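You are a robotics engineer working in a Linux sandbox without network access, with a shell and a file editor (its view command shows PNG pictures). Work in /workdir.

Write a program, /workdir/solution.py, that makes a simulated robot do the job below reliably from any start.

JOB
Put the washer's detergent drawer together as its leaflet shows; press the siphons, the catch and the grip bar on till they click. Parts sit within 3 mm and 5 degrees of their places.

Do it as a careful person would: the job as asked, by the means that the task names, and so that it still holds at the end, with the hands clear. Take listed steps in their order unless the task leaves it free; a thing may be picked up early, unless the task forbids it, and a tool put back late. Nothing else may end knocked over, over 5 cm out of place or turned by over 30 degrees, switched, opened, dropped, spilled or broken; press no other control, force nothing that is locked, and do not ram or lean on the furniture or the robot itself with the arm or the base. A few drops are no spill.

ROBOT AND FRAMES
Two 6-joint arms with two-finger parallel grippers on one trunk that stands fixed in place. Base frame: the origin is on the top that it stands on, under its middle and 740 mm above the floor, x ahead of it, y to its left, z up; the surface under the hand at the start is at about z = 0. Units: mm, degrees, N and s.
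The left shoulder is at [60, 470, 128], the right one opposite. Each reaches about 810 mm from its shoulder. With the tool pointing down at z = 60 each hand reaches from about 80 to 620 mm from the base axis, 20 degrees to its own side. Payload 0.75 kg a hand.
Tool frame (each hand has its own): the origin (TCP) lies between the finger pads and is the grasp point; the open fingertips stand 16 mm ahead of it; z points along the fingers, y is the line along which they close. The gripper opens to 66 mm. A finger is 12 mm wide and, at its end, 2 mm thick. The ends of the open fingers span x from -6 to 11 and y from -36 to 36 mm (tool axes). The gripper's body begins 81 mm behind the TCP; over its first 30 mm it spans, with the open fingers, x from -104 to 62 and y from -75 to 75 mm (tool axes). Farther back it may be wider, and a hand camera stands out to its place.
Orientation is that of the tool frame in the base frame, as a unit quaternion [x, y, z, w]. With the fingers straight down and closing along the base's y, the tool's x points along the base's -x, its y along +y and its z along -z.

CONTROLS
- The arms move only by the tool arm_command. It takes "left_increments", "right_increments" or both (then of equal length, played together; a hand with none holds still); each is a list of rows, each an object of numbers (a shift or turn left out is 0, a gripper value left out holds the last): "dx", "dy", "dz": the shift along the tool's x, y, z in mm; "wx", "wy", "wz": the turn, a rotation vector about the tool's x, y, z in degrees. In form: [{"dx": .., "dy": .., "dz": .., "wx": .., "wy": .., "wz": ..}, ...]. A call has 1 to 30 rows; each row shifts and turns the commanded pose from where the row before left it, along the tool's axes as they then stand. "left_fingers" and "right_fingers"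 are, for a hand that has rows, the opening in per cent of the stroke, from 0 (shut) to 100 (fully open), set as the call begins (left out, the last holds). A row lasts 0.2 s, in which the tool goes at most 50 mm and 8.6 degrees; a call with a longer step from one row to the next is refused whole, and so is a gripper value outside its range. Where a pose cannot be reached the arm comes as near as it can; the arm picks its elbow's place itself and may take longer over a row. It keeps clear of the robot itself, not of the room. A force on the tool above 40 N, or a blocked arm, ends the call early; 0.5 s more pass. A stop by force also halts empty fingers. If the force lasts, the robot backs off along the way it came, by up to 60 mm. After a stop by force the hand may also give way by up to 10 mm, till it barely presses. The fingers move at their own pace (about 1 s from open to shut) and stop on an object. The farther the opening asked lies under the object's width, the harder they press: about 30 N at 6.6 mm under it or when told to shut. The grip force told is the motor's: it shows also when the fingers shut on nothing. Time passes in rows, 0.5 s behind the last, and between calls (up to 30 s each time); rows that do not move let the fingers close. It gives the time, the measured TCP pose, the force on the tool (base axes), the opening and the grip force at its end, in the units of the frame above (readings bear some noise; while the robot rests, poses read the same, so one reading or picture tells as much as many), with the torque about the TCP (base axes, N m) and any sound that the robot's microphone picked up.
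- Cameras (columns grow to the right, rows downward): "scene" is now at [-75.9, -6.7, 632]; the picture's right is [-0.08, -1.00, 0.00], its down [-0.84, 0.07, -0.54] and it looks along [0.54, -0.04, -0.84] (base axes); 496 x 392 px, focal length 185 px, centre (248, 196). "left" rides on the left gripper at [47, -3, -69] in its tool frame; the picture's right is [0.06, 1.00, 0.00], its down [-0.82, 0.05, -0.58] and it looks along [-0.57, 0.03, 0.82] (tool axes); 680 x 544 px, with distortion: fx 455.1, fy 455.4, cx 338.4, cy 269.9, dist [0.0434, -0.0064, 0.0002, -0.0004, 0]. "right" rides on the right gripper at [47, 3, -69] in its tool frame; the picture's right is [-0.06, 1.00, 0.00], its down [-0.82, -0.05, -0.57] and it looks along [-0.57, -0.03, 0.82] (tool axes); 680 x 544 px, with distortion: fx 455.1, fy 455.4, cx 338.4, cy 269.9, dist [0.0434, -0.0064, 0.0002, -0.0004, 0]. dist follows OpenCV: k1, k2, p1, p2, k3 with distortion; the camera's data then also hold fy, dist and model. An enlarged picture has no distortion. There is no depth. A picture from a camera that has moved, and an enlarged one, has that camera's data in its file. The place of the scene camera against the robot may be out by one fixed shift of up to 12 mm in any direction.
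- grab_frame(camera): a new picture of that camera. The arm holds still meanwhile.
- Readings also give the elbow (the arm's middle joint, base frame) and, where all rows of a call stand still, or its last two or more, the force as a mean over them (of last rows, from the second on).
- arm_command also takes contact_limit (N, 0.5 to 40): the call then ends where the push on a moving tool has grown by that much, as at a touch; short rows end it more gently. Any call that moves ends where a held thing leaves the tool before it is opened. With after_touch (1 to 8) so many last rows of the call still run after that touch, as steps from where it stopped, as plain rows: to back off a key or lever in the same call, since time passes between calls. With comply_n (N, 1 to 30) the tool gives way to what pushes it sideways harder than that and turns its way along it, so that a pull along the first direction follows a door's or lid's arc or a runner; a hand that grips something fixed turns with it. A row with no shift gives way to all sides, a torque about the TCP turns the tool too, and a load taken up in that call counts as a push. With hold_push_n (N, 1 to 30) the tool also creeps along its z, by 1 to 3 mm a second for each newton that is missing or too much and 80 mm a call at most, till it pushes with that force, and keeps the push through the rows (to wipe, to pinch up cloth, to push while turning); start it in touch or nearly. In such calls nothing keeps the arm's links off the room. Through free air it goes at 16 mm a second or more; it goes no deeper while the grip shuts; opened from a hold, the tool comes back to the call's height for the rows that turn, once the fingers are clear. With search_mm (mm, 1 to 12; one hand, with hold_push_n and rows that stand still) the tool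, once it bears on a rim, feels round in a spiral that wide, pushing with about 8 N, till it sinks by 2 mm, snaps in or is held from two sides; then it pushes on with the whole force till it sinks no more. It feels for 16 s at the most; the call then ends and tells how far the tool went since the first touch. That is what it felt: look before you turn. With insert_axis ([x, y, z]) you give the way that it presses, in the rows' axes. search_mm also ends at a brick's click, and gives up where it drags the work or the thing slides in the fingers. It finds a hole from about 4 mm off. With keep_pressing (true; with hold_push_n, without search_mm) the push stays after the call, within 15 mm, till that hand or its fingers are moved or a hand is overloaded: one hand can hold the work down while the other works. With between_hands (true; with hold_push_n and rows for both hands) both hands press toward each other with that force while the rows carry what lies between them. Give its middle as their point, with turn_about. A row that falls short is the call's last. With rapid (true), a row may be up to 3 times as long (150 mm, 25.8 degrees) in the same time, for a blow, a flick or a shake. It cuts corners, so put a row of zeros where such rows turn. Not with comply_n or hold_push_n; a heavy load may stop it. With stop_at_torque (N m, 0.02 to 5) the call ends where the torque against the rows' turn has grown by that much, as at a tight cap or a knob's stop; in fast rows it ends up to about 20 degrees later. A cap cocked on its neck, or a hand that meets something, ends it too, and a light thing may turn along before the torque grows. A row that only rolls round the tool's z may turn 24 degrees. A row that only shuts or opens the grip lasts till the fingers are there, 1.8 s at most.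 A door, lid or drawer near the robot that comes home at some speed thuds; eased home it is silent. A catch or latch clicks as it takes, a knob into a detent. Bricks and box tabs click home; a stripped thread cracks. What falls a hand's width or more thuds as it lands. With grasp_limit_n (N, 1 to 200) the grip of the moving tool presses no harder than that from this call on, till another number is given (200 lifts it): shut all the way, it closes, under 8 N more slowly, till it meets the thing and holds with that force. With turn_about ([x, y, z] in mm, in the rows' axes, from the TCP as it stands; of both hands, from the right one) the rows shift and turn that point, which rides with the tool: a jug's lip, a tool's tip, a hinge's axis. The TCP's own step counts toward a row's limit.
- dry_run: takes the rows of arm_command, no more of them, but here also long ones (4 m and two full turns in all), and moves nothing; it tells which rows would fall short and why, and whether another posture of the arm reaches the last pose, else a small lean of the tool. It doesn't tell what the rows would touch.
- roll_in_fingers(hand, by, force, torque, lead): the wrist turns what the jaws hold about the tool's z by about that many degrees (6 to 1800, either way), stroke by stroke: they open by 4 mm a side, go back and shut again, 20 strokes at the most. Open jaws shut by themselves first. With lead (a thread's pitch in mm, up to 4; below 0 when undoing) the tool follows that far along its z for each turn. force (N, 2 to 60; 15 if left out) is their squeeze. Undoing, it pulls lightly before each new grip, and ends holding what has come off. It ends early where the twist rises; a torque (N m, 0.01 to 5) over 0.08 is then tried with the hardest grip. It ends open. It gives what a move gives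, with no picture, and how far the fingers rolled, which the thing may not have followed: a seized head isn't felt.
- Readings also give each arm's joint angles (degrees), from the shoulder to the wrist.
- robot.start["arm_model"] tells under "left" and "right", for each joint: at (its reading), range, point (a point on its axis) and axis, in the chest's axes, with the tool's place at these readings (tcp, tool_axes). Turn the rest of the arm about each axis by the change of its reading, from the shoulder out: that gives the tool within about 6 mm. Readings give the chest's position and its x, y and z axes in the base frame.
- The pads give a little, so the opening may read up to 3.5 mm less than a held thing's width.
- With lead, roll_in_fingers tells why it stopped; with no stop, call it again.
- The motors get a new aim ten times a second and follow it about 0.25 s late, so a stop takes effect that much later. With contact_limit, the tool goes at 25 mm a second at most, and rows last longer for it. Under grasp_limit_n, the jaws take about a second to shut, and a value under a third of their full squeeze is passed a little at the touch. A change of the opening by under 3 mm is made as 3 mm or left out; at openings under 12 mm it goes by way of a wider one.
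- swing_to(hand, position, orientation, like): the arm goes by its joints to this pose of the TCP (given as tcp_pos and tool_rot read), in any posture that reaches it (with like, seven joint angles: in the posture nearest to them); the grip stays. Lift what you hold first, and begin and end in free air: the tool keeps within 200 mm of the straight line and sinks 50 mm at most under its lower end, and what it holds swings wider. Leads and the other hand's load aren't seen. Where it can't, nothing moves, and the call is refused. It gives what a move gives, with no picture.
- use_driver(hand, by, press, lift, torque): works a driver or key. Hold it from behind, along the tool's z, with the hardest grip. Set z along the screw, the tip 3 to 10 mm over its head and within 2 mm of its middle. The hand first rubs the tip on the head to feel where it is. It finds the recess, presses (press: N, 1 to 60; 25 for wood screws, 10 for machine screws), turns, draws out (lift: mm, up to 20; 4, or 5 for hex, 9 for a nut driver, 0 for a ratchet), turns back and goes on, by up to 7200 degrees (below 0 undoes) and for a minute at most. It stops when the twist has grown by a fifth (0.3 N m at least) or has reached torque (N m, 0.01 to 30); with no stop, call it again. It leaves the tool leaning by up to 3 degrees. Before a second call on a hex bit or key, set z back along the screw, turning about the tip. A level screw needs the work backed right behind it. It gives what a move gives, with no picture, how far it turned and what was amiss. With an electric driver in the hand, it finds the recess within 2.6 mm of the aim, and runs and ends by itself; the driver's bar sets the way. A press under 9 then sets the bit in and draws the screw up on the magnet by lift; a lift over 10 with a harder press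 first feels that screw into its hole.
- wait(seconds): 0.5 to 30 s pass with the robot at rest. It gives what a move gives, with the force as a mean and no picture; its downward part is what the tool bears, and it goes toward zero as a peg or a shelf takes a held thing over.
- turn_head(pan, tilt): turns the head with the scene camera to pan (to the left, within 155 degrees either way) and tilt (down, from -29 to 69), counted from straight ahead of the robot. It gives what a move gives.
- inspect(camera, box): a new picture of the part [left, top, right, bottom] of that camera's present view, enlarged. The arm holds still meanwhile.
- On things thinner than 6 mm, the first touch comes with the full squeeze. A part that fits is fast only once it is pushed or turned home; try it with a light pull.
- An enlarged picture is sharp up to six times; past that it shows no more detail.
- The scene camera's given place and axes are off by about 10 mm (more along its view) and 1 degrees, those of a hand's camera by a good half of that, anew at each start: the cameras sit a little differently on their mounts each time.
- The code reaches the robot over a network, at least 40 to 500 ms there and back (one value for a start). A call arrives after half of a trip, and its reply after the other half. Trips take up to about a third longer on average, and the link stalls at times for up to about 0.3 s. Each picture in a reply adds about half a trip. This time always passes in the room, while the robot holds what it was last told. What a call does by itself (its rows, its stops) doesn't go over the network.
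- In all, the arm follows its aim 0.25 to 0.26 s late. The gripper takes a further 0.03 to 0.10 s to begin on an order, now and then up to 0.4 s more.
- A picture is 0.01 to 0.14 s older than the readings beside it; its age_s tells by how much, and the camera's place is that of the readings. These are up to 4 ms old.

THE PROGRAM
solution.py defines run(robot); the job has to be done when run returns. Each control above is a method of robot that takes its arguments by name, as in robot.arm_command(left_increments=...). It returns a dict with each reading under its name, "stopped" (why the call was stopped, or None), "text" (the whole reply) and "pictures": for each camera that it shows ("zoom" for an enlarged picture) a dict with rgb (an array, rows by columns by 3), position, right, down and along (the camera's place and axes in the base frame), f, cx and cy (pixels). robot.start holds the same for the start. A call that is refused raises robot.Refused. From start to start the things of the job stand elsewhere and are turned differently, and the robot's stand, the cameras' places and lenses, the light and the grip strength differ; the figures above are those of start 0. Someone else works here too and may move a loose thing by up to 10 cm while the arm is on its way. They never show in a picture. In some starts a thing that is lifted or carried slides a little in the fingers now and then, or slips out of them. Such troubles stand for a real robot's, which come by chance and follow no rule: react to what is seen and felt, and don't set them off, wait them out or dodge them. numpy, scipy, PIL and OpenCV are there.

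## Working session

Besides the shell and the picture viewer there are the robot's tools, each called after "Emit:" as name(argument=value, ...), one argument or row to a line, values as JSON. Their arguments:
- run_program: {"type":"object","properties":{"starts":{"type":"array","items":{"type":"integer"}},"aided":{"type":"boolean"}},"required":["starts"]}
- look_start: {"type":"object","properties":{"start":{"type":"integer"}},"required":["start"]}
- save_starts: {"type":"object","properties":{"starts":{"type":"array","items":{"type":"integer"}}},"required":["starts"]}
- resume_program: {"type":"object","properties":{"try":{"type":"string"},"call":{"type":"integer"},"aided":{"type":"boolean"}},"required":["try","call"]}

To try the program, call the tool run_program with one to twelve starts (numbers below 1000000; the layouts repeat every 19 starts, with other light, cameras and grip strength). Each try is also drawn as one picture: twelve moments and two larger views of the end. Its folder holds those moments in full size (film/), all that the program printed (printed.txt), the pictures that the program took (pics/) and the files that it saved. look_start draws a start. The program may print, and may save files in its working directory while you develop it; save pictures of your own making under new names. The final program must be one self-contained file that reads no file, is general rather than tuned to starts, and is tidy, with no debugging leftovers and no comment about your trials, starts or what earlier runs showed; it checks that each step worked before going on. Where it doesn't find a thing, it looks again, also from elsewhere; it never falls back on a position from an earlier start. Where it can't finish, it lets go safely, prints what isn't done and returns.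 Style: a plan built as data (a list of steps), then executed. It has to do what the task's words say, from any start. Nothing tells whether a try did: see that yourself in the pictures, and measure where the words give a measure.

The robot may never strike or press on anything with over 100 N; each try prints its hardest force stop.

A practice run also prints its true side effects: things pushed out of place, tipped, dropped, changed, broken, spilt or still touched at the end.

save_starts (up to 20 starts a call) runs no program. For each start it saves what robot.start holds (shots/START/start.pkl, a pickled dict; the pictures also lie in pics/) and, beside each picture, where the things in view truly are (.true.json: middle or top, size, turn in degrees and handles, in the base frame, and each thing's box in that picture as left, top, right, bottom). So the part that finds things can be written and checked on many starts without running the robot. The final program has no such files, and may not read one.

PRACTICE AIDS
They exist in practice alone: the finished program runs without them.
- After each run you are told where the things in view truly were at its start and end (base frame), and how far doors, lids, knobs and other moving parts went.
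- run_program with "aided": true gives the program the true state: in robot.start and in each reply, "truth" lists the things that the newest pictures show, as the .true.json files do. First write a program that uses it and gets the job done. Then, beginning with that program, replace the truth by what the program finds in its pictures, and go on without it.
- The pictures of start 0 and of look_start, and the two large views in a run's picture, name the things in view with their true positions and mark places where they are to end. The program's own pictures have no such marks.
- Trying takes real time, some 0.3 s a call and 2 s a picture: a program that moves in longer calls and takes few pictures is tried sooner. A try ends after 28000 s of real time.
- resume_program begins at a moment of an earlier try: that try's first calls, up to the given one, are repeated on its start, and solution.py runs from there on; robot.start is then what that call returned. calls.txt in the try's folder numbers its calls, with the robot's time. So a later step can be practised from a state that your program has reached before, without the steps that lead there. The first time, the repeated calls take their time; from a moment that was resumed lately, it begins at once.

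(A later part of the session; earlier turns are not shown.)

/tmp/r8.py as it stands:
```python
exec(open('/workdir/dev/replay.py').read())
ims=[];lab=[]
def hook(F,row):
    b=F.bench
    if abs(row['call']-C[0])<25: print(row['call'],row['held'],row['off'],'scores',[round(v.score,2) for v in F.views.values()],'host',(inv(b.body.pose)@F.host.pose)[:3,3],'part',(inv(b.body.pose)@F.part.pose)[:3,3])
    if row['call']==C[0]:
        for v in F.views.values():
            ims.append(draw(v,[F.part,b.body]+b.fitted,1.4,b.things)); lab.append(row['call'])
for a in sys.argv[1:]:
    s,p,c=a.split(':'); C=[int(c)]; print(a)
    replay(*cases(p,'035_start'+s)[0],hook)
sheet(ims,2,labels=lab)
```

```bash
cd /workdir && ls runs/035_start45 | grep -v "^v[0-9]\|^ck_"; OPENBLAS_NUM_THREADS=1 python3 /tmp/r8.py 45:liquid_flap:128 53:liquid_flap:121
```

```text
calls.txt
dev.txt
film
film.png
log.pkl
pics
printed.txt
solution.py
45:liquid_flap:128
108 True [-1.47 -0.11 63.71 -0.13  0.05 -0.16] scores [0.85, 0.79] host [0. 0. 0.] part [-31.26  44.67  67.71]
112 True [ 0.42 -0.77 51.58  1.23  0.94  0.31] scores [0.78, 0.79] host [0. 0. 0.] part [-30.65  46.    55.59]
115 True [-0.81 -0.12 40.43  1.1   0.46  0.32] scores [0.72, 0.78] host [0. 0. 0.] part [-31.08  46.25  44.43]
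118 True [ 0.49  0.4  13.98 -0.47 -0.2  -0.62] scores [0.69, 0.79] host [0. 0. 0.] part [-29.06  45.03  17.99]
121 True [ 1.01  0.1  -0.79 -1.66 -1.58  0.34] scores [0.72, 0.78] host [0. 0. 0.] part [-27.85  44.22   3.21]
128 False [ 1.   -0.17 -1.43  0.15 -0.83  0.12] scores [0.75, 0.84] host [0. 0. 0.] part [-28.28  44.9    2.56]
53:liquid_flap:121
102 True [-0.99  0.03 63.07  0.08  0.11  0.19] scores [0.69, 0.84] host [0. 0. 0.] part [-30.87  45.16  67.07]
106 True [-0.83  0.03 52.78 -0.12 -0.1  -0.29] scores [0.64, 0.84] host [0. 0. 0.] part [-30.39  44.86  56.78]
109 True [ 1.3   1.56 48.22 -0.34  0.02  0.18] scores [0.65, 0.85] host [0. 0. 0.] part [-28.43  46.09  52.23]
112 True [-0.25  0.5  46.17 -0.24 -0.1  -0.26] scores [0.64, 0.84] host [0. 0. 0.] part [-29.82  45.18  50.17]
115 True [ 0.03  0.78 43.39 -0.16 -0.09  0.21] scores [0.62, 0.84] host [0. 0. 0.] part [-29.55  45.57  47.39]
118 True [ 0.34  0.4  39.81 -0.23  0.03 -0.09] scores [0.63, 0.84] host [0. 0. 0.] part [-29.4   45.11  43.81]
121 True [ 1.   -1.87  2.8  -3.56  0.16 -0.11] scores [0.71, 0.81] host [0. 0. 0.] part [-28.79  41.04   6.74]
124 True [ 0.7  -0.83  0.28 -0.5   0.13 -0.26] scores [0.69, 0.82] host [0. 0. 0.] part [-29.07  43.9    4.28]
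131 False [ 0.77 -0.22  0.12 -0.17  0.07 -0.32] scores [0.75, 0.77] host [0. 0. 0.] part [-28.97  44.69   4.12]
```

View /tmp/m.png

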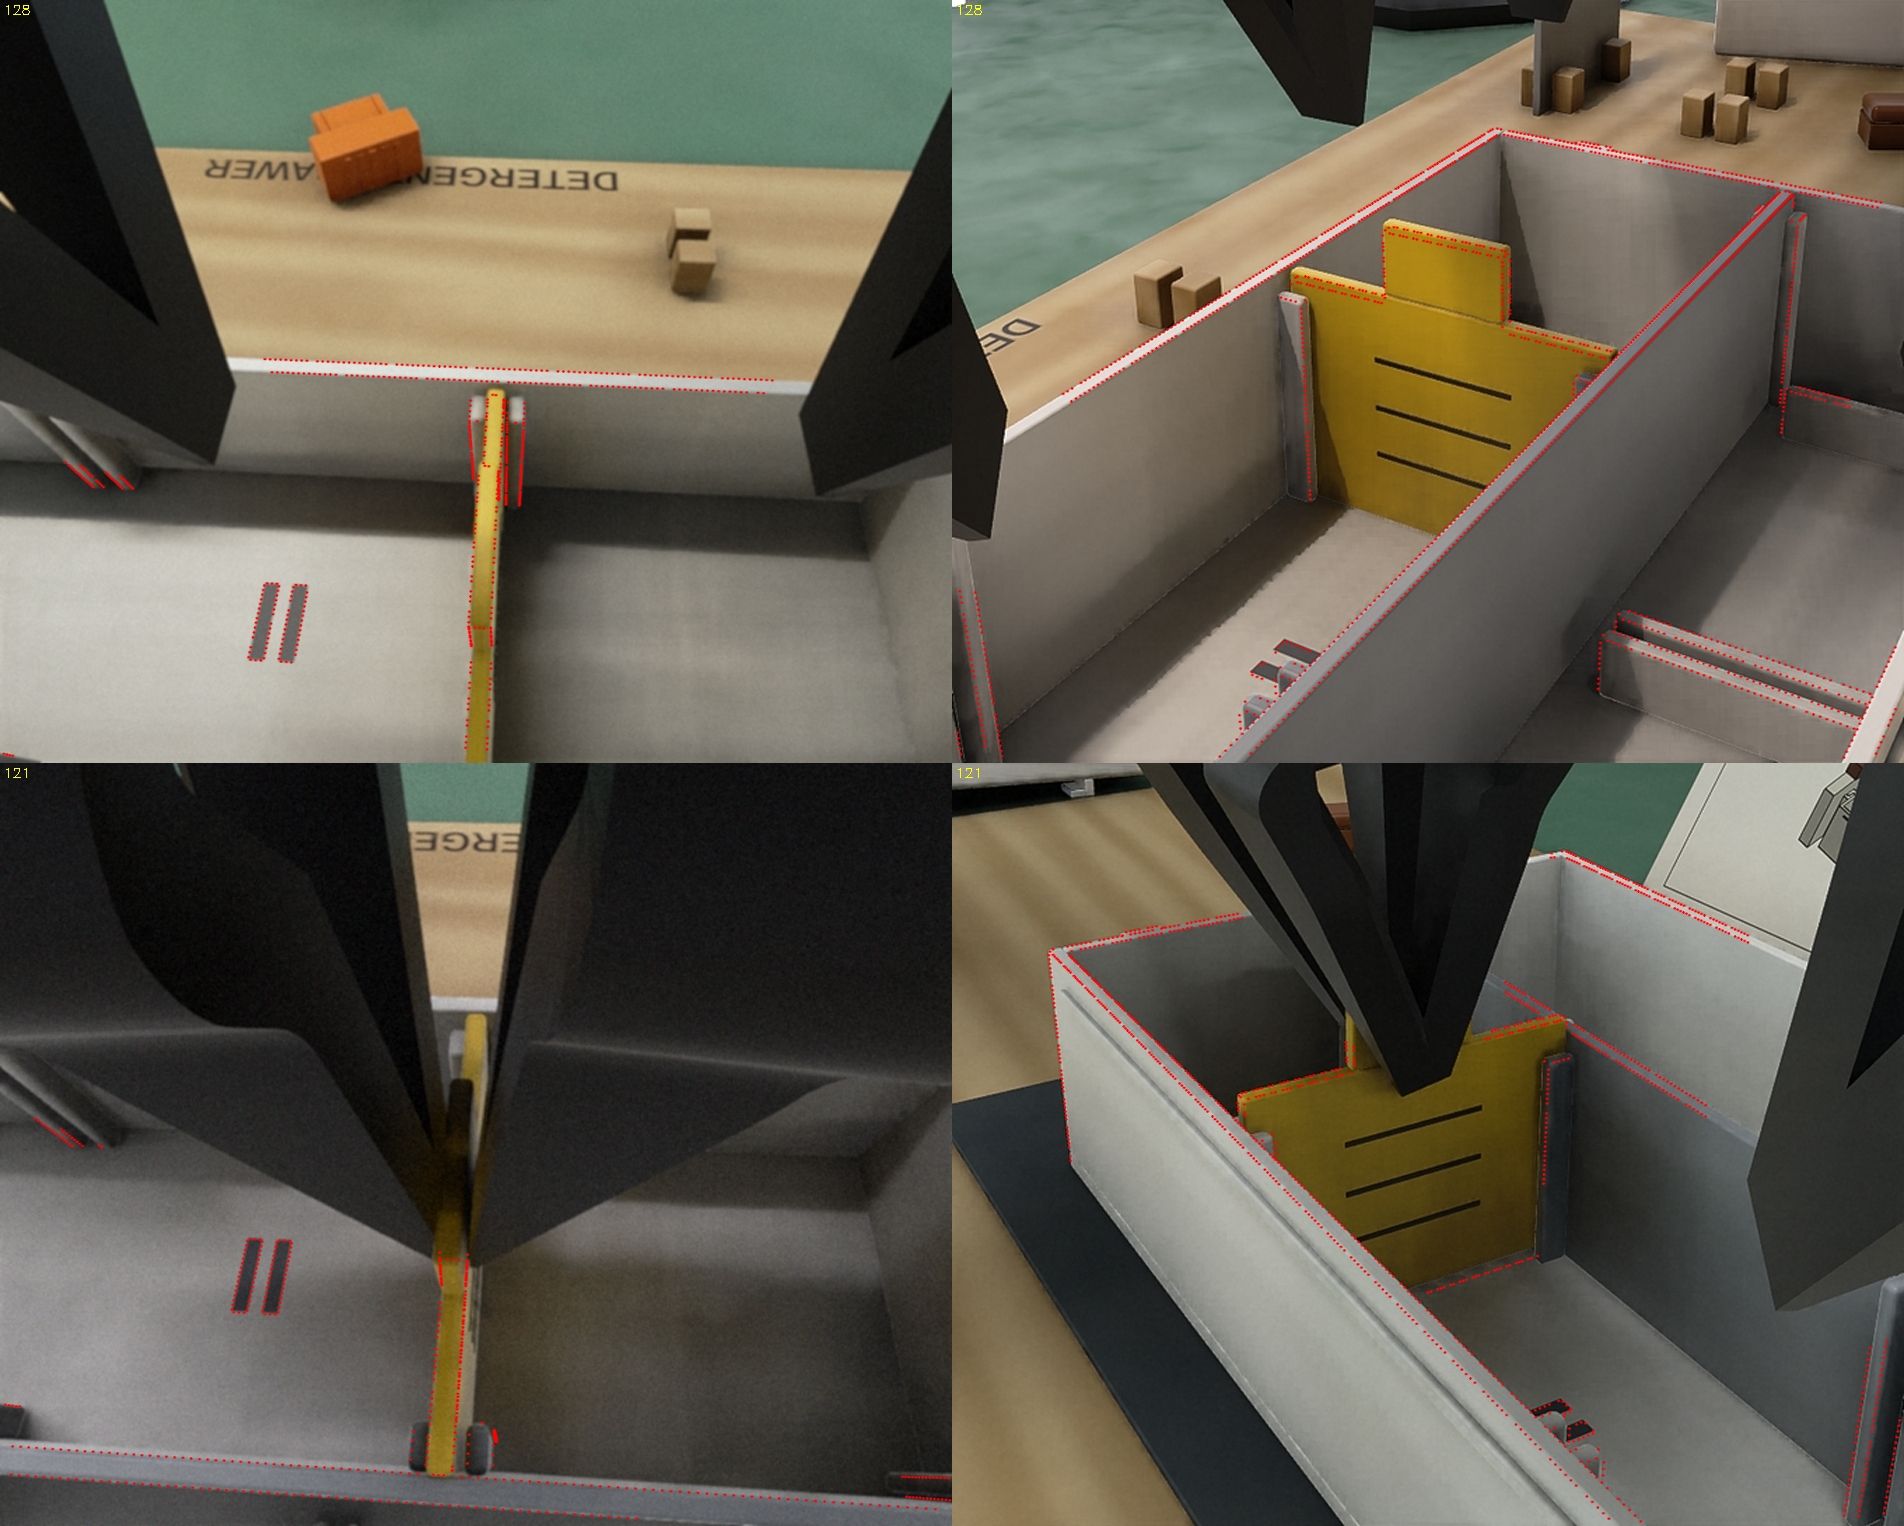

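```bash
cd /workdir && ls dev && wc -l dev/[a-z]_*.py && cat dev/j_plan.py
```

```text
a_geom.py
b_models.py
base0.py
bundle.py
c_vision.py
ck.py
d_arm.py
devtail.txt
e_arm.py
f_parts.py
full.txt
g_bench.py
h_grasp.py
i_hands.py
j_plan.py
jl.py
k0.py
lg.sh
loc9.pkl
loc9.py
loc9b.py
measure.py
mk.sh
mont.py
mounts.pkl
off.py
plan_test.txt
replay.py
sm.py
sub.py
t_servo.txt
v0.py
   279 dev/a_geom.py
    75 dev/b_models.py
   352 dev/c_vision.py
   114 dev/d_arm.py
   267 dev/e_arm.py
   227 dev/f_parts.py
   404 dev/g_bench.py
   149 dev/h_grasp.py
   331 dev/i_hands.py
   100 dev/j_plan.py
  2298 total


# ---------------------------------------------------------------- the plan

@dataclass(frozen=True)
class Step:
    """A part, what it goes on, its seat there, the heights over that seat of the edges that it has to
    get past, and whether it is pressed on till it clicks."""
    part: str
    host: str
    seat: tuple
    lips: tuple
    clicks: bool = False


PLAN = [
    Step("long divider", "drawer body", (5, 0, 4), (48, 44)),
    Step("liquid flap", "drawer body", (-29.7, 45, 4), (48, 44)),
    Step("short divider", "drawer body", (-29.7, -45, 4), (48, 44)),
    Step("softener cup", "drawer body", (34.8, 68, 4), (48, 12)),
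    Step("bleach cup", "drawer body", (34.8, -12, 4), (48, 12)),
    Step("softener siphon", "softener cup", (0, 0, 8.2), (30,), clicks=True),
    Step("bleach siphon", "bleach cup", (0, 0, 8.2), (30,), clicks=True),
    Step("release catch", "drawer body", (35, -85, 36), (12,), clicks=True),
    Step("front panel", "drawer body", (0, 144.5, 0), (52, 50)),
    Step("grip bar", "front panel", (0, 0, 66), (8,), clicks=True),
]
STEPS = {step.part: step for step in PLAN}
ATTEMPTS = 6


def fetch(bench, step):
    """Gets the step's part into a hand, held so that it can be fitted. Returns how it is to be left,
    or None if it turns out to sit in its place."""
    part = bench.parts[step.part]
    for _ in range(5):
        if not any(arm.load for arm in bench.arms):
            bench.locate(part)
            if seated(bench, step):
                return None
            seat = bench.find(step.host).pose @ frame(step.seat)
            bench.origin, bench.errand = choose_grasp(bench, part, seat, step.lips[0] + RISE)
            note("plan", part=part.name, hand=bench.origin.arm.hand, final=bench.errand.final, leans=[angle_between(w.tool[:3, 2], -UP) for w in (bench.origin, bench.errand)], width=bench.origin.width, joints=bench.origin.arm.solve(bench.errand.tool, 0))
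            take(bench, part, bench.origin)
            if not engaged(bench, step):
                lift(bench, bench.origin.arm, LIFT)
        if bench.errand.final:
            return bench.errand
        set_down(bench, bench.errand)
    raise Setback(f"the {part.name} can't be taken the right way")


def do_step(bench, step):
    if bench.body.score < 0.45:
        bench.find_body()
    part, way = bench.parts[step.part], fetch(bench, step)
    if way:
        Fitting(bench, step, way).carry_out()
    part.on_body = inv(bench.body.pose) @ part.pose


def recover(bench):
    """Gets both hands clear of the work after a setback."""
    for arm in sorted(bench.arms, key=lambda arm: arm.load is None):
        with suppress(Setback):
            if bench.room(arm, arm.joints) < 8:
                arm.relax()
                lift(bench, arm, 15)
            if not arm.load and arm.gap < STROKE - 3:
                arm.set_gap(STROKE)


def persist(bench, action, *arguments):
    """Carries out an action, and takes it up afresh after each setback. Tells whether it was done."""
    for _ in range(ATTEMPTS):
        try:
            action(bench, *arguments)
            return True
        except Setback as trouble:
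            print(f"Setback: {trouble}.")
            note("SETBACK", why=trouble)
            recover(bench)
    return False


def withdraw(bench):
    """Puts what is still held back where it was taken from, and takes both arms aside."""
    if any(arm.load for arm in bench.arms):
        set_down(bench, bench.origin)
    for arm in sorted(bench.arms, key=lambda arm: -arm.tool()[2, 3]):
        bench.park(arm)


def run(robot):
    bench, steps = Bench(robot), list(PLAN)
    if persist(bench, Bench.survey):
        while steps and persist(bench, do_step, steps[0]):
            print(f"The {steps.pop(0).part} is in place.")
    persist(bench, withdraw)
    print("Not done: " + ", ".join(step.part for step in steps) + "." if steps else "The drawer is put together.")
```

```bash
cd /workdir && cat dev/i_hands.py
```

```text
# ---------------------------------------------------------------- taking and leaving parts

FINGERTIPS = np.array([TIP + 8 * X, TIP - 8 * X])


def confirm(bench, arm, part):
    """Checks a loose part's pose once more from just above it; returns it as this arm has to aim for it."""
    view, expected, results = bench.look(arm), part.pose, []
    shifts = sweep(view, [part], bench.things, [np.eye(4)], 6 * view.f / norm(part.middle - view.middle))
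    for part.pose in [expected] + [pan(view, part.middle, pixels) @ expected for _, pixels in shifts]:
        results.append((refine(part.sightings + [view], part, bench.things, doubt(2.5, 2), 3), part.pose))
    result, part.pose = max(results, key=lambda entry: entry[0].score(part) + entry[0].score(view))
    note("pregrasp", view, [part], score=result.score(view), all=result.score(part), colour=overlap(view, part, *colour_masks(view, part, bench.things)), n=result.counts.get((view, part)), moved=twist_between(expected, part.pose, part.middle), arm=twist_between(view.pose, arm.tool() @ arm.mount, part.middle)[:3])
    if result.counts.get((view, part), 0) > 15 and result.score(view) < 0.45:
        part.pose = expected
        raise Setback(f"the {part.name} isn't where it was")
    return arm.tool() @ arm.mount @ inv(view.pose) @ part.pose


def take(bench, part, way):
    """Grips a loose part."""
    arm, part.pose = way.arm, way.pose
    part.tried.append(way.grasp)
    bench.park(arm.mate)
    bench.move(arm, arm.solve(backed(way.tool, STANDOFF), 0))
    way.pose = confirm(bench, arm, part)
    arm.set_gap(way.opening)
    for back, across, down in ((22, 1.5, 4), (0, 1.2, 1.5)):
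        arm.glide(backed(way.tool, back))
        arm.settle(backed(way.tool, back), FINGERTIPS, across, down)
    reached = inv(arm.tool()) @ way.pose
    miss = twist_between(np.eye(4), inv(way.tool) @ arm.tool())
    arm.set_gap(0, 8)
    note("gripped", gap=arm.gap, width=way.width, miss=miss, after=twist_between(np.eye(4), inv(way.tool) @ arm.tool()))
    part.sightings = []
    if not max(0.8, way.width - 4) < arm.gap < way.width + 2.5:
        let_go(arm, max(way.opening, arm.gap + 8))
        raise Setback(f"the fingers didn't close on the {part.name} as they should")
    arm.load, arm.held_gap = part, arm.gap
    arm.grip = arm.hold = between_pads(inv(way.grasp), reached)


def lift(bench, arm, least):
    """Takes the hand straight up by that much at least, and on till it is clear of all things."""
    goals = [shifted(arm.tool(), height * UP) for height in np.arange(least, 110, 10)]
    goals = [goal for goal in goals if arm.solve(goal, 5) is not None]
    if goals:
        arm.glide(next((goal for goal in goals if bench.room(arm, arm.solve(goal, 5)) > 8), goals[-1]), 7)


def let_go(arm, opening):
    """Opens the fingers and draws them back the way they point."""
    arm.load = None
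    arm.relax()
    arm.set_gap(opening)
    arm.glide(backed(arm.tool(), 25), 5, 0)
    arm.glide(backed(arm.tool(), STANDOFF - 25))
    arm.set_gap(STROKE, 4)


def grip_doubt(arm, slide, swivel):
    """The covariance of a held part's pose, if it may have slid and swivelled so far between the pads."""
    tool = arm.tool()
    rates = carried(apply(tool, PADS), arm.load.middle) @ np.kron(np.eye(2), tool[:3, :3])
    return rates @ doubt((slide, 0.2, slide), (0.5, swivel, 0.3)) @ rates.T


def track(bench, arm, views, slide, swivel):
    """Finds what the arm holds in pictures, the first by its own camera. It may be off by so much between
    the pads, or by much more if it has slid. Returns the score."""
    part, tool, view = arm.load, views[0].pose @ inv(arm.mount), views[-1]
    expected = tool @ arm.hold
    best = 0.0, expected
    for slide, swivel, lead in ((slide, swivel, 0), (6, 20, 0.07)):
        part.pose, steps = expected, int(swivel * np.radians(part.shape.radius) / 0.6)
        covariance = grip_doubt(arm, slide, swivel) + doubt(0.2, 0.1)
        motions = [nudged(np.eye(4), np.r_[0, 0, 0, angle * tool[:3, 1]], apply(tool, PADS))
                   for angle in np.linspace(-2.5, 2.5, 2 * steps + 1) * swivel * (steps > 0)]
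        reach = 2.5 * slide * view.f / norm(part.middle - view.middle) + 4
        starts = [pan(view, part.middle, pixels) @ motion @ expected
                  for motion, pixels in sweep(view, [part], bench.things, motions, reach)]
        starts = [tool @ between_pads(arm.hold, inv(tool) @ start) for start in starts]
        hops = [WALL * side * axis for axis in expected[:3, :3].T for side in SIGNS if abs(axis @ tool[:3, 1]) < 0.5]
        score = best_fit(views, part, bench.things, [expected] + starts, (expected, covariance), hops)
        if lead: note("widetrack", score=score, before=best[0], moved=twist_between(expected, part.pose, part.middle))
        if score > best[0] + lead:
            best = score, part.pose
        if score > 0.64:
            break
    score, part.pose = best
    note("tracked", moved=twist_between(expected, part.pose, part.middle))
    arm.note_grip(views[0])
    return score


def set_down(bench, way):
    """Puts the held part down on a free spot, to take it again in another way."""
    arm, part = way.arm, way.arm.load
    bench.move(arm, arm.solve(shifted(way.tool, LIFT * UP), 0))
    picture, joints = bench.photograph(arm)
    track(bench, arm, [bench.view(arm, joints, picture)], 2.5, 5)
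    goal = nearest_twin(part, way.pose, part.pose) @ inv(arm.grip)
    arm.glide(shifted(goal, 8 * UP))
    arm.glide(goal, 2, 0)
    let_go(arm, way.opening)


# ---------------------------------------------------------------- fitting a part into its seat

class Fitting:
    """Steers the part that an arm holds into its seat, while the other hand's camera watches."""

    def __init__(self, bench, step, way):
        self.bench, self.step, self.way = bench, step, way
        self.arm, self.part, self.host = way.arm, bench.parts[step.part], bench.find(step.host)
        corners = self.part.shape.bounds.corners
        self.feet = corners[corners[:, 2] == corners[:, 2].min()]
        self.views, self.priors = {}, {}

    @property
    def seat(self):
        return seat_of(self.bench, self.step)

    @property
    def miss(self):
        """From each of the part's lower corners to its place."""
        return apply(self.seat, self.feet) - apply(self.part.pose, self.feet)

    @property
    def height(self):
        return -self.miss[:, 2].min()

    def goal(self, height):
        return shifted(self.seat, height * UP) @ inv(self.arm.grip)

    def sight(self, arm):
        """An enlarged picture of the part and its seat, placed by the drawer as that was last seen."""
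        bench, corners, seat = self.bench, self.part.shape.bounds.corners, self.seat
        around = seat[:3, 3] + block((-50, 50), (-50, 50), (45,))
        picture, joints = bench.photograph(arm, np.r_[apply(self.part.pose, corners), apply(seat, corners), around])
        view, own, earlier = bench.view(arm, joints, picture), arm.camera_doubt(joints), self.views.get(arm)
        if earlier is not None:
            view.pose, view.score = earlier.pose @ inv(earlier.told) @ view.told, earlier.score
            own = own * min(1, 0.15 + norm(view.middle - earlier.middle) / 20) ** 2
        expected, loose, drawer = view.pose, 2 * own + doubt((2.5, 2.5, 0), (0, 0, 0.6)), [bench.body] + bench.fitted
        score = fit([(view, thing) for thing in drawer], {view: (expected, loose)}, bench.things, (6, 4, 3)).score(view)
        if score < view.score - 0.04:
            nearby, view.pose = view.pose, expected
            shifts = [(x, y, 0) for x, y in itertools.product((-4, 0, 4), repeat=2)]
            farther = place_camera(view, drawer, bench.things, loose, shifts).score(view)
            score, view.pose = (farther, view.pose) if farther > score + 0.03 else (score, nearby)
        self.views[arm], self.priors[arm], view.score = view, (expected, own), score
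        return view

    def look(self):
        """Takes a picture with each hand, and finds in them what the part goes on."""
        bench, body, host = self.bench, self.bench.body, self.host
        views = [self.sight(arm) for arm in (self.arm, self.arm.mate)]
        body.score = np.mean([view.score for view in views])
        note("sight", score=[v.score for v in views])
        if body.score < 0.45:
            for view in views: note("badsight", view, [body])
            raise Setback("the drawer body isn't where it was")
        if host is not body and fit_seated(views, host, bench.things, seat_of(bench, STEPS[host.name])) > 0.45:
            host.on_body = inv(body.pose) @ host.pose
        bench.place_fitted()
        return views

    def reconcile(self, prior, carrier):
        """Fits both cameras, the drawer, which may have slid, and the part to the pictures at once.
        The part's expected pose is given in the frame of its carrier."""
        bench, body, host = self.bench, self.bench.body, self.host
        things = {body: (body.pose, doubt((2, 2, 0.01), (0.01, 0.01, 0.7))), self.part: prior}
        things.update({part: (part.on_body, doubt(0.4, 0.3)) for part in bench.fitted})
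        views = {view: self.priors[arm] for arm, view in self.views.items()}
        fit(list(itertools.product(views, things)), {**views, **things}, bench.things, (4, 3, 2.5),
            {self.part: carrier, **dict.fromkeys(bench.fitted, body)})
        if host is not body:
            host.on_body = inv(body.pose) @ host.pose
        bench.place_fitted()

    def see(self, slide=1.0, swivel=1.5):
        """Measures the held part against its seat; it may have moved between the pads by so much."""
        arm, views = self.arm, self.look()
        score = track(self.bench, arm, views, slide, swivel)
        self.reconcile((inv(arm.mount) @ arm.hold, grip_doubt(arm, slide, swivel)), views[0])
        arm.note_grip(views[0])
        for v in views: note("track", v, [self.part, self.bench.body], score=score)
        note("  at", miss=self.miss[[0, 3]].ravel(), pressed=self.arm.tool()[2, 3] - self.arm.tool(self.arm.aim - self.arm.lag)[2, 3], force=self.arm.force[2])
        if score < 0.35:
            raise Setback(f"the {self.part.name} isn't seen in the hand")

    def post_watcher(self):
        """Takes the other hand's camera to where it adds most to the holding hand's own."""
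        bench, arm, part = self.bench, self.arm, self.part
        now, distance = (arm.joints, part.pose), max(200, 2.2 * part.shape.radius)
        seated = arm.reach(self.goal(0), 0)[0], self.seat
        posts = bench.viewpoints(arm.mate, (part.middle + apply(self.seat, part.shape.middle)) / 2,
                                 (distance, distance + 60), (24, 36, 50), (now[0], seated[0]))
        costs = np.zeros(len(posts))
        for (arm.joints, part.pose), weight in ((seated, 0.3), (now, 1)):
            own = 0.3 * bench.insights(arm, [arm.joints], part)[0]
            costs += [weight * vagueness(part, own + more) for more in bench.insights(arm.mate, posts, part)]
        bench.take_best(arm.mate, posts, costs)

    def measure(self):
        """The first look at the held part over its seat."""
        self.post_watcher()
        self.see(2.5, 5)

    def feel(self, drop, sway, lever=0.0):
        """Goes down so far, swaying, and corrects what the part is off to the sides and tilted. A part that
        has turned in the fingers is tilted back further by `lever`, to bear on its high end."""
        arm, middle = self.arm, apply(self.part.pose, self.feet).mean(0)
        twist = twist_between(self.part.pose, shifted(self.seat, -self.miss[:, 2].mean() * UP), middle)
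        closing = arm.tool()[:3, 1]
        tilt = 0.7 * twist[3:] * [1, 1, 0] + lever * (twist[3:] @ closing) * closing
        aside = nudged(np.eye(4), np.clip(0.7 * twist, -2, 2) * [1, 1, 0, 0, 0, 1], middle)
        onward = nudged(np.eye(4), np.r_[0, 0, -drop, np.clip(tilt, -2.5, 2.5)], middle)
        arm.wiggle(aside, onward, apply(arm.grip, self.feet), sway)

    def pass_lip(self, lip):
        """Feels the part past an edge that lies so high over its seat; tells whether it went in."""
        stalls, lowest = 0, self.height
        while self.height > lip - 2.5:
            before, askew = self.height, np.ptp(self.miss[:, 2])
            if stalls > 3 or askew > 13:
                return False
            if askew > 3 and before - askew < lip:
                self.feel(np.clip(4 - askew / 2, 0, 2), swaying(2.2 + 0.3 * stalls, 26, (1, 1.5)), lever=0.9)
            elif before > lip + 8:
                self.feel(before - lip - 3, swaying(0.8, 6 + int(before - lip) // 3))
            else:
                self.feel(1.2 if stalls and before < lip + 2 else 3.5, swaying(1.6 + 0.4 * stalls, 26))
            self.see()
            touching = self.height - np.ptp(self.miss[:, 2]) < lip + 1.5
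            stalls = stalls + (1 if touching else 0.5) if self.height > lowest - 0.8 else 0
            lowest = min(lowest, self.height)
        return True

    def insert(self):
        """Gets the part past all the edges on the way to its seat."""
        arm, top = self.arm, self.step.lips[0]
        self.bench.move(arm, arm.solve(shifted(self.way.tool, (top + RISE) * UP), 0))
        arm.glide(self.goal(top + 16))
        self.measure()
        for _ in range(4):
            arm.glide(self.goal(top + 12), 3)
            arm.glide(self.goal(top + 3.5), 2)
            self.see()
            if all(self.pass_lip(lip) for lip in self.step.lips):
                return
            note("retry")
            arm.glide(shifted(arm.tool(), (top + 16 + self.miss[:, 2].max()) * UP), 4, 0)
            self.see()
        raise Setback(f"the {self.part.name} doesn't go in")

    def lower(self):
        """Takes the part down to its seat between the guides that it has entered."""
        for _ in range(4):
            lowest = -self.miss[:, 2].mean()
            if lowest < 1 or lowest < 3 and self.arm.force[2] > 9:
                break
            self.feel(lowest + 1, swaying(0.8, 6 + int(lowest / 3)))
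            self.see()
        if np.abs(self.miss[:, :2].mean(0)).max() > 3.5 or self.height > 8:
            raise Setback(f"the {self.part.name} doesn't go down to its seat")

    def press(self):
        """Takes the part down and presses it on till it clicks."""
        self.feel(self.height - 1, swaying(0.8, 6 + int(self.height / 3)))
        self.arm.press(self.part.middle)
        self.part.clicked = self.arm.clicked
        if not self.part.clicked:
            self.see(2.5, 4)
            if engaged(self.bench, self.step):
                let_go(self.arm, self.way.opening)
            raise Setback(f"the {self.part.name} doesn't click")

    def check(self):
        """Looks at the part with both cameras once it is let go. It is taken to sit in its seat unless the
        pictures bear out another pose better."""
        bench, part = self.bench, self.part
        views, seat = self.look(), self.seat
        starts = [part.pose] + [shifted(seat, height * UP) for height in (2, 4, 7)]
        loose = best_fit(views, part, bench.things, starts, (seat, doubt(3, 3))) - 0.06, part.pose
        snug = fit_seated(views, part, bench.things, seat), part.pose
        score, part.pose = max(loose, snug, key=lambda entry: entry[0])
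        self.reconcile((inv(bench.body.pose) @ part.pose, PLAY), bench.body)
        note("check", views[0], [part, bench.body], score=score, loose=loose[0] - snug[0], off=twist_between(self.seat, part.pose, part.middle))
        note("check", views[1], [part, bench.body])
        if score < 0.45 or not seated(bench, self.step):
            raise Setback(f"the {part.name} isn't seen in its seat")

    def carry_out(self):
        self.arm.clicked = self.part.clicked = False
        if engaged(self.bench, self.step):
            self.measure()
        else:
            self.insert()
        if self.step.clicks:
            self.press()
        else:
            self.lower()
        let_go(self.arm, self.way.opening)
        self.check()


def seat_of(bench, step):
    """The pose in which the step's part is to end."""
    part = bench.parts[step.part]
    return nearest_twin(part, bench.find(step.host).pose @ frame(step.seat), part.pose)


def misfit(bench, step):
    """The twist by which the step's part, as last seen, is off its seat."""
    part = bench.parts[step.part]
    return twist_between(seat_of(bench, step), part.pose, part.middle)


def engaged(bench, step):
    """Whether the part is past all the edges on the way to its seat."""
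    off = misfit(bench, step)
    return norm(off[:2]) < 4 and off[2] < step.lips[-1] - 2 and norm(off[3:]) < 8


def seated(bench, step):
    off = misfit(bench, step)
    return bench.parts[step.part].clicked == step.clicks and np.abs(off[:3]).max() < 3 and norm(off[3:]) < 4.5
```

```bash
cd /workdir && cat dev/g_bench.py
```

```text
# ---------------------------------------------------------------- the bench: what is where, and free ways

# Survey views of the left hand (the right one's are mirrored): target, distance, azimuth, elevation.
BODY_VIEWS = (((-20, 20, 40), 380, -45, 55), ((-20, 20, 40), 330, 0, 60), ((-20, 20, 40), 330, -90, 50),
              ((-20, 60, 40), 300, 30, 70))
AREA_VIEWS = (((50, 330, 10), 400, 55, 60), ((50, 330, 10), 440, 0, 65), ((50, 330, 10), 420, -60, 62),
              ((-170, 100, 10), 400, -70, 70))
SPARE_VIEWS = (((-150, 320, 10), 380, -30, 70), ((150, 400, 10), 380, 10, 60), ((-200, 0, 10), 380, -100, 70),
               ((0, 480, 10), 380, 30, 70), ((110, 100, 10), 330, -20, 60), ((0, 0, 30), 300, -60, 72))
CRUISE = 55.0
# Changes of the joints that take a hand up, or up and in toward its shoulder.
ESCAPES = np.array([(0, shoulder_, elbow, 0, wrist, 0) for shoulder_, elbow, wrist in (
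    (-8, 0, 0), (-16, 0, 0), (-28, 0, 0), (-12, 10, 2), (-24, 16, 8))], float)


def gaze(target, distance, azimuth, elevation):
    """The pose of a hand's camera that looks at a target with the hand above it."""
    along, right = rot_z(azimuth) @ rot_y(elevation) @ X, rot_z(azimuth) @ Y
    return frame(target - distance * along, np.stack([right, np.cross(along, right), along], 1))


def clearance(points, radii, things, room=40.0):
    """How far these spheres stay from the things, if that is less than `room`."""
    low, high = (points - radii[:, None]).min(0), (points + radii[:, None]).max(0)
    for thing in things:
        corners = apply(thing.pose, thing.shape.bounds.corners)
        if (corners.min(0) - high).max() < room and (low - corners.max(0)).max() < room:
            local = apply(inv(thing.pose), points)
            near = np.maximum(thing.shape.low - local, local - thing.shape.high).max(1) - radii < room
            if near.any():
                room = min(room, (thing.shape.distance(local[near]) - radii[near]).min())
    return room


def intersect(part, pose, other):
    """Whether a part in this pose would take up much the same space as another."""
    return np.mean(other.shape.bounds.distance(apply(inv(other.pose) @ pose, part.shape.skin(10))) < 0) > 0.25


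def insight(view, thing, others):
    """What a picture tells about a thing's pose, as the inverse of a covariance."""
    found = view.samples(thing, others, 12, 300)
    if len(found) < 4:
        return np.zeros((6, 6))
    _, normals, shown = view.normals(thing.pose, found)
    points = apply(thing.pose, found[:, 0])
    gradient = view.gradient(points, normals)[0] * shown[:, None]
    rows = np.c_[gradient, np.radians(np.cross(points - thing.middle, gradient))]
    return rows.T @ rows


def vagueness(part, information):
    """How unsure a part's pose stays with this information, in square millimetres."""
    weights = np.r_[1, 1, 1, [np.radians(part.shape.radius) ** 2] * 3]
    return np.diag(np.linalg.inv(information + np.eye(6))) @ weights


class NoWay(Setback):
    """An arm can't get where it should, and hasn't moved."""


class Bench:
    """The two arms and the things round them. The world frame is the board's."""

    def __init__(self, robot):
        self.robot = robot
        self.arms = left, right = [Arm(robot, hand) for hand in SIDES]
        left.mate, right.mate = right, left
        self.parts = make_parts()
        self.board = Thing("board", board_shape(), pose=np.eye(4))
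        self.body = Part("drawer body", body_shape(), "white", frame([0, 0, MAT_TOP]), score=1.0)
        self.leaflet = Thing("leaflet", Shape([box((-3, 40), (-235, 260), (0, 315))]), "any",
                             frame([162, 0, 0], rot_y(30)))
        self.table = Thing("table", Shape([box(3000, 3000, (-100, 0))]), pose=np.eye(4))
        self.fixtures = [Thing("camera pole", Shape(rods=[rod(45, (0, 700))]), "any")] + [
            Thing("arm mount", Shape(rods=[rod(120, (0, 16), x, y), rod(62, (16, 180), x, y)]), "any")
            for x, y, _ in map(shoulder, SIDES)]
        self.chance = np.random.default_rng(0)
        self.origin = self.errand = None

    @property
    def things(self):
        things = self.board, self.body, self.leaflet, *self.fixtures, *self.parts.values()
        return [thing for thing in things if thing.pose is not None]

    @property
    def fitted(self):
        return [part for part in self.parts.values() if part.on_body is not None]

    def find(self, name):
        return self.parts.get(name, self.body)

    def place_fitted(self):
        """Takes the fitted parts along with the drawer body."""
        for part in self.fitted:
            part.pose = self.body.pose @ part.on_body

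    def nearest_arm(self, point):
        return min(self.arms, key=lambda arm: norm(apply(arm.stand, shoulder(arm.hand)) - point))

    # ---- free ways

    def spheres(self, arm, joints):
        points, radii = arm.cloud(joints, arm.gap)
        if arm.load:
            skin = apply(arm.tool(joints) @ arm.grip, arm.load.shape.skin(10))
            return np.r_[skin, points], np.r_[[2] * len(skin), radii]
        return points, radii

    def room(self, arm, joints):
        """How far the arm and its load would stay from all things."""
        others = [thing for thing in self.things if thing is not arm.load] + [self.table]
        return clearance(*self.spheres(arm, joints), others)

    def apart(self, arm, joints, mate_joints=None):
        """How far the arm and its load would stay from the other arm."""
        clouds = self.spheres(arm, joints), self.spheres(arm.mate, arm.mate.joints if mate_joints is None else mate_joints)
        (own, own_radii), (other, other_radii) = ([np.r_[part[:-20:8], part[-20:]] for part in cloud] for cloud in clouds)
        return (cdist(own, other) - own_radii[:, None] - other_radii).min() - 20

    def route(self, arm, goal):
        """Waypoints to these joint angles that keep clear of things and of the other arm, and high enough
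        to pass over a part that has been moved unseen; None if there are none."""
        def margin(joints):
            height = self.spheres(arm, joints)[0][:, 2].min()
            return np.array([min(self.room(arm, joints), self.apart(arm, joints)), height - CRUISE])

        @cache
        def clear(start, end, wanted):
            start, end = np.array(start), np.array(end)
            length = norm(arm.tool(start)[:3, 3] - arm.tool(end)[:3, 3]) + 2.5 * norm(end - start)
            for share in sorted(np.linspace(0, 1, 2 + int(length / wanted)), key=lambda share: abs(share - 0.5)):
                joints = start + share * (end - start)
                least = np.minimum(*(room - 1 + wanted / 45 * norm(joints - place) for place, room in ends))
                if (margin(joints) < np.minimum(least, wanted)).any():
                    return False
            return True

        start = arm.joints
        ends = [(place, margin(place)) for place in (start, goal)]
        if ends[1][1][0] < 2:
            return None
        outs, ins = ([[]] + [[place + escape] for escape in ESCAPES] for place in (start, goal))
        ways = sorted((out + in_ for out in outs for in_ in ins),
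                      key=lambda way: np.linalg.norm(np.diff([start, *way, goal], axis=0), axis=1).sum() + 4 * len(way))
        detours = [arm.home] + [(start + goal) / 2 + ESCAPES[1] + self.chance.normal(0, 18, 6) for _ in range(30)]
        ways += [outs[self.chance.integers(1, len(outs))] + [detour] + ins[1] for detour in detours]
        for wanted, way in itertools.product((28, 12), ways):
            way = [np.clip(joints, JOINT_LOW, JOINT_HIGH) for joints in way]
            if all(clear(tuple(a), tuple(b), wanted) for a, b in zip([start] + way, way + [goal])):
                return way + [goal]
        return None

    def move(self, arm, goal):
        way = self.route(arm, goal)
        if way is None and goal is not arm.home and not arm.mate.load:
            self.park(arm.mate)
            way = self.route(arm, goal)
        if way is None:
            raise NoWay(f"no free way for the {arm.hand} arm")
        for joints in way:
            arm.travel(joints)

    def park(self, arm):
        if norm(arm.joints - arm.home) > 10:
            self.move(arm, arm.home)

    # ---- looking

    def view(self, arm, joints, picture=None):
        """The view of that arm's camera; without a picture it only tells what would be in sight."""
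        camera = arm.tool(joints) @ arm.mount
        screens = [Screen(apply(inv(arm.mount), piece), 3) for piece in hand_pieces(arm.gap)[:4]]
        pieces = arm.hulls(joints)[-2:] + arm.mate.hulls(arm.mate.joints)
        screens += [Screen(apply(inv(camera), piece), 2.5) for piece in pieces]
        return View(picture or arm.lens, camera, screens, arm.balance)

    def photograph(self, arm, points=None):
        """A picture of all that the camera sees, or enlarged on these points, and the joints it was taken at."""
        size = np.array(arm.lens["rgb"].shape[1::-1])
        low, high = np.zeros(2), size
        if points is not None:
            pixels = View(arm.lens, arm.tool() @ arm.mount, [], arm.balance).project(points)[0]
            half = size / 2 * np.clip((np.ptp(pixels, axis=0) / size).max() + 0.08, 0.3, 1)
            middle = np.clip((pixels.min(0) + pixels.max(0)) / 2, half, size - half)
            low, high = middle - half, middle + half
        picture = self.robot.inspect(camera=arm.hand, box=[int(side) for side in (*low, *high)])["pictures"]["zoom"]
        return picture, arm.joints_at(camera_pose(picture) @ inv(arm.told_mount))

    def fix(self, arm, picture, joints):
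        """Places a picture by the board and the drawer body in it, and lets the arm learn from that."""
        view, landmarks = self.view(arm, joints, picture), [self.board, self.body]
        expected, covariance = view.pose, 2 * arm.camera_doubt(joints)
        best, tries = (0.0, expected), [0] if len(arm.fixes) > 2 else [0, -14, 14, -28, 28]
        for distance in tries:
            view.pose = shifted(expected, expected[:3, 2] * distance)
            score = place_camera(view, landmarks, self.things, covariance).score(view)
            best = max(best, (score, view.pose), key=lambda entry: entry[0])
            if score > 0.82:
                break
        score, view.pose = best
        if score > (0.55 if len(arm.fixes) > 2 else 0.72):
            result = fit([(view, thing) for thing in landmarks], {view: (view.pose, doubt(20, 5))}, self.things, (4, 3))
            arm.learn(joints, view.pose, result.covariance[view])
        view.pose = best[1] if score > 0.55 else expected
        note("fix", view, landmarks, score=score, off=twist_between(expected, best[1]))
        return view

    def look(self, arm):
        return self.fix(arm, *self.photograph(arm))

    def take_post(self, arm, target, distance, azimuth, elevation):
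        """Takes the camera to one of the survey's views; tells whether it could."""
        side = -SIDES[arm.hand]
        for flatter, closer in itertools.product((0, 8, 16), (0, 30, -30, 60)):
            camera = gaze(np.multiply(target, [1, side, 1]), distance - closer, side * azimuth, elevation - flatter)
            joints = arm.solve(camera @ inv(arm.mount))
            if joints is not None and self.room(arm, joints) >= 30:
                self.move(arm, joints)
                return True
        return False

    def viewpoints(self, arm, target, distances, elevations, mate_ends=()):
        """The joint angles from which the arm's camera can look at a spot, keeping clear of the other arm
        at these angles of its joints."""
        found = []
        for distance, azimuth, elevation in itertools.product(distances, range(0, 360, 20), elevations):
            joints = arm.solve(gaze(target, distance, azimuth, elevation) @ inv(arm.mount))
            if joints is not None and self.room(arm, joints) > 25:
                if all(self.apart(arm, joints, place) > 15 for place in mate_ends):
                    found.append(joints)
        return found

    def insights(self, arm, posts, part):
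        """What the camera would tell about the part's pose from each of these places."""
        views = [self.view(arm, joints) for joints in posts]
        for view in views:
            view.screens = view.screens if arm.mate.load else view.screens[:4]
        return [insight(view, part, self.things) for view in views]

    def take_best(self, arm, posts, costs):
        """Goes to the cheapest of these places to which there is a free way."""
        costs = [cost * (1 + norm(joints - arm.joints) / 600) for joints, cost in zip(posts, costs)]
        for index in np.argsort(costs)[:8]:
            with suppress(NoWay):
                return self.move(arm, posts[index])
        raise NoWay(f"the {arm.hand} camera can't get a good view")

    # ---- finding things

    def set_stand(self, shift):
        """Takes it that the robot's base frame has its origin there."""
        stand = frame(shift * np.array([1, 1, 0]))
        for arm in self.arms:
            arm.stand = stand
        for fixture in self.fixtures:
            fixture.pose = stand

    def place_widely(self, view, landmarks, places, covariance):
        """Places a picture by the landmarks, from several guesses at the camera's shift. Returns the score."""
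        best = 0.0, view.pose
        for place in places:
            view.pose = shifted(view.told, np.r_[place, 0])
            score = place_camera(view, landmarks, landmarks + self.fitted, covariance).score(view)
            best = max(best, (score, view.pose), key=lambda entry: entry[0])
            if score > 0.8:
                break
        score, view.pose = best
        return score

    def get_bearings(self):
        """Takes the arms aside and finds the board: roughly with the scene camera, then with a hand's."""
        for arm in self.arms:
            arm.resume()
            arm.travel(np.where(np.arange(6) == 0, arm.joints, arm.home))
            arm.travel(arm.home)
        picture = self.robot.grab_frame(camera="scene")["pictures"]["scene"]
        view, landmarks = View(picture, camera_pose(picture), [], np.ones(3)), [self.board, self.body]
        self.place_widely(view, landmarks, itertools.product((-300, -370, -440), (-80, 0, 80)), doubt(35, 1.5))
        pixel, by_size = view.project(self.body.middle)[0], view.middle - view.told[:3, 3]
        view.pose = view.told
        self.set_stand((by_size + self.body.middle - view.ground(pixel, self.body.middle[2])) / 2)
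        for arm, post in itertools.product(self.arms, BODY_VIEWS):
            if self.take_post(arm, *post):
                picture, joints = self.photograph(arm)
                view = self.view(arm, joints, picture)
                score = self.place_widely(view, landmarks, itertools.product((0, 55, -55), repeat=2), doubt(25, 4))
                note("bearings", view, [self.board, self.body], score=score, stand=arm.stand[:2, 3], shift=view.middle - view.told[:3, 3])
                if score > 0.58:
                    return self.set_stand(arm.stand[:3, 3] + view.middle - view.told[:3, 3])
        raise Setback("the drawer body is nowhere to be seen")

    def find_body(self):
        """Finds the drawer body afresh with the camera of a free hand."""
        places = sorted(itertools.product((0, 45, -45, 90, -90), repeat=2), key=norm)[:21]
        for arm, post in itertools.product(self.arms, BODY_VIEWS):
            if not arm.load and self.take_post(arm, *post):
                picture, joints = self.photograph(arm)
                view = self.view(arm, joints, picture)
                self.body.score = self.place_widely(view, [self.body], places, doubt(22, 4))
                note("body", view, [self.body], score=self.body.score, shift=view.middle - view.told[:3, 3])
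                if self.body.score > 0.55:
                    seen = view.told @ inv(view.pose) @ self.body.pose
                    self.body.pose = frame([*seen[:2, 3], MAT_TOP], rot_z(rotvec(seen)[2]))
                    return self.place_fitted()
        raise Setback("the drawer body is nowhere to be seen")

    def calibrate(self, arm):
        """Measures the camera's mount, its colour cast and the arm's errors on views of the drawer body."""
        shots = [self.photograph(arm) for post in BODY_VIEWS if self.take_post(arm, *post)]
        arm.mount, score = find_mount([picture for picture, _ in shots], arm.told_mount, arm.gap)
        note("mount", score=score, off=twist_between(np.eye(4), inv(arm.told_mount) @ arm.mount))
        if score < 0.6:
            arm.mount = arm.told_mount
            raise Setback(f"the {arm.hand} camera doesn't make out its fingers")
        for picture, joints in shots:
            self.whiten(arm, self.view(arm, joints, picture))
            self.whiten(arm, self.fix(arm, picture, joints))
        if len(arm.fixes) < 3:
            raise Setback(f"the {arm.hand} camera doesn't find the drawer body")

    def whiten(self, arm, view):
        """Sets the camera's white balance by the drawer body."""
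        shown = view.silhouette(self.body.shape, self.body.pose) & (1 - view.robot_mask())
        pixels = view.smooth[shown > 0] / view.balance
        pixels = pixels[pixels[:, 2] > np.median(pixels[:, 2])]
        arm.balance = 175 / np.percentile(pixels, 40, axis=0)

    def scan(self, view, parts):
        """Looks for loose parts in a picture, and keeps for each the best find so far."""
        for part in parts:
            score, pose = search([view], part, self.things)
            rivals = [other for other in self.parts.values() if other is not part and other.pose is not None
                      and pose is not None and intersect(part, pose, other)]
            if score > max(part.score, 0.58, *(other.score for other in rivals)):
                part.pose, part.score, part.sightings = pose, score, [view]
                for other in rivals:
                    other.lose()
        note("scan", view, [p for p in parts if p.pose is not None])
        view.forget()

    def survey(self):
        self.get_bearings()
        for name, (x, y) in RACKS.items():
            self.parts[name].pose, self.parts[name].score = frame([x, y, BOARD_TOP], rot_z(90 if y else 0)), 0.7
        loose = [part for part in self.parts.values() if part.name not in RACKS]
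        for arm in self.arms:
            self.calibrate(arm)
            for post in AREA_VIEWS:
                if self.take_post(arm, *post):
                    self.scan(self.look(arm), loose)
            self.park(arm)

    def hunt(self, part):
        """Goes through the survey's views and further ones, those next to where the part was last made
        out first, till it is found."""
        posts = [(arm, post) for arm in self.arms for post in AREA_VIEWS + SPARE_VIEWS]
        posts.sort(key=lambda entry: norm(np.multiply(entry[1][0], [1, -SIDES[entry[0].hand], 1]) - part.last_seen))
        for arm, post in posts:
            if part.score < 0.66 and self.take_post(arm, *post):
                self.scan(self.look(arm), [part])
        if part.pose is None:
            raise Setback(f"the {part.name} is nowhere to be seen")

    def look_closely(self, part, views, spoilt):
        """A picture of a part that adds most to these views, and is taken from elsewhere than the spoilt ones."""
        arm, distance = self.nearest_arm(part.middle), max(190, 2.4 * part.shape.radius)
        posts = self.viewpoints(arm, part.middle, (distance, distance + 70), (42, 56, 70))
        known, costs = sum(insight(view, part, self.things) for view in views), []
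        for joints, more in zip(posts, self.insights(arm, posts, part)):
            sight = (arm.tool(joints) @ arm.mount)[:3, 3] - part.middle
            likeness = sum(ramp(angle_between(sight, eye - part.middle), 60, 15) for eye in spoilt)
            costs.append(vagueness(part, known + more) * (1 + 8 * likeness))
        self.take_best(arm, posts, costs)
        return self.look(arm)

    def locate(self, part):
        """Looks at a loose part from close by till two views agree on its pose."""
        views, spoilt, doubts = [], [], 0
        if part.pose is not None:
            part.last_seen = part.middle
        for _ in range(9):
            if part.pose is None:
                self.hunt(part)
            view = self.look_closely(part, views, spoilt)
            score, pose = search(views + [view], part, self.things, True)
            if score < 0.62 and views:
                alone = search([view], part, self.things, True)
                if alone[0] > 0.62:
                    views, (score, pose) = [], alone
            note("locate", view, [Part("", part.shape, part.colour, pose)] * (pose is not None), score=score, moved=pose is not None and twist_between(part.pose, pose, part.middle), at=part.middle)
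            if score > 0.58:
                views, doubts = views + [view], 0
                part.pose, part.score, part.sightings = pose, score, views
                if len(views) > 1 and score > 0.66 or len(views) > 2:
                    return
            else:
                spoilt, doubts = spoilt + [view.middle], doubts + 1
                if doubts > 2 or score < 0.3:
                    views, doubts = [], 0
                    part.lose()
        raise Setback(f"the {part.name} can't be made out")
```

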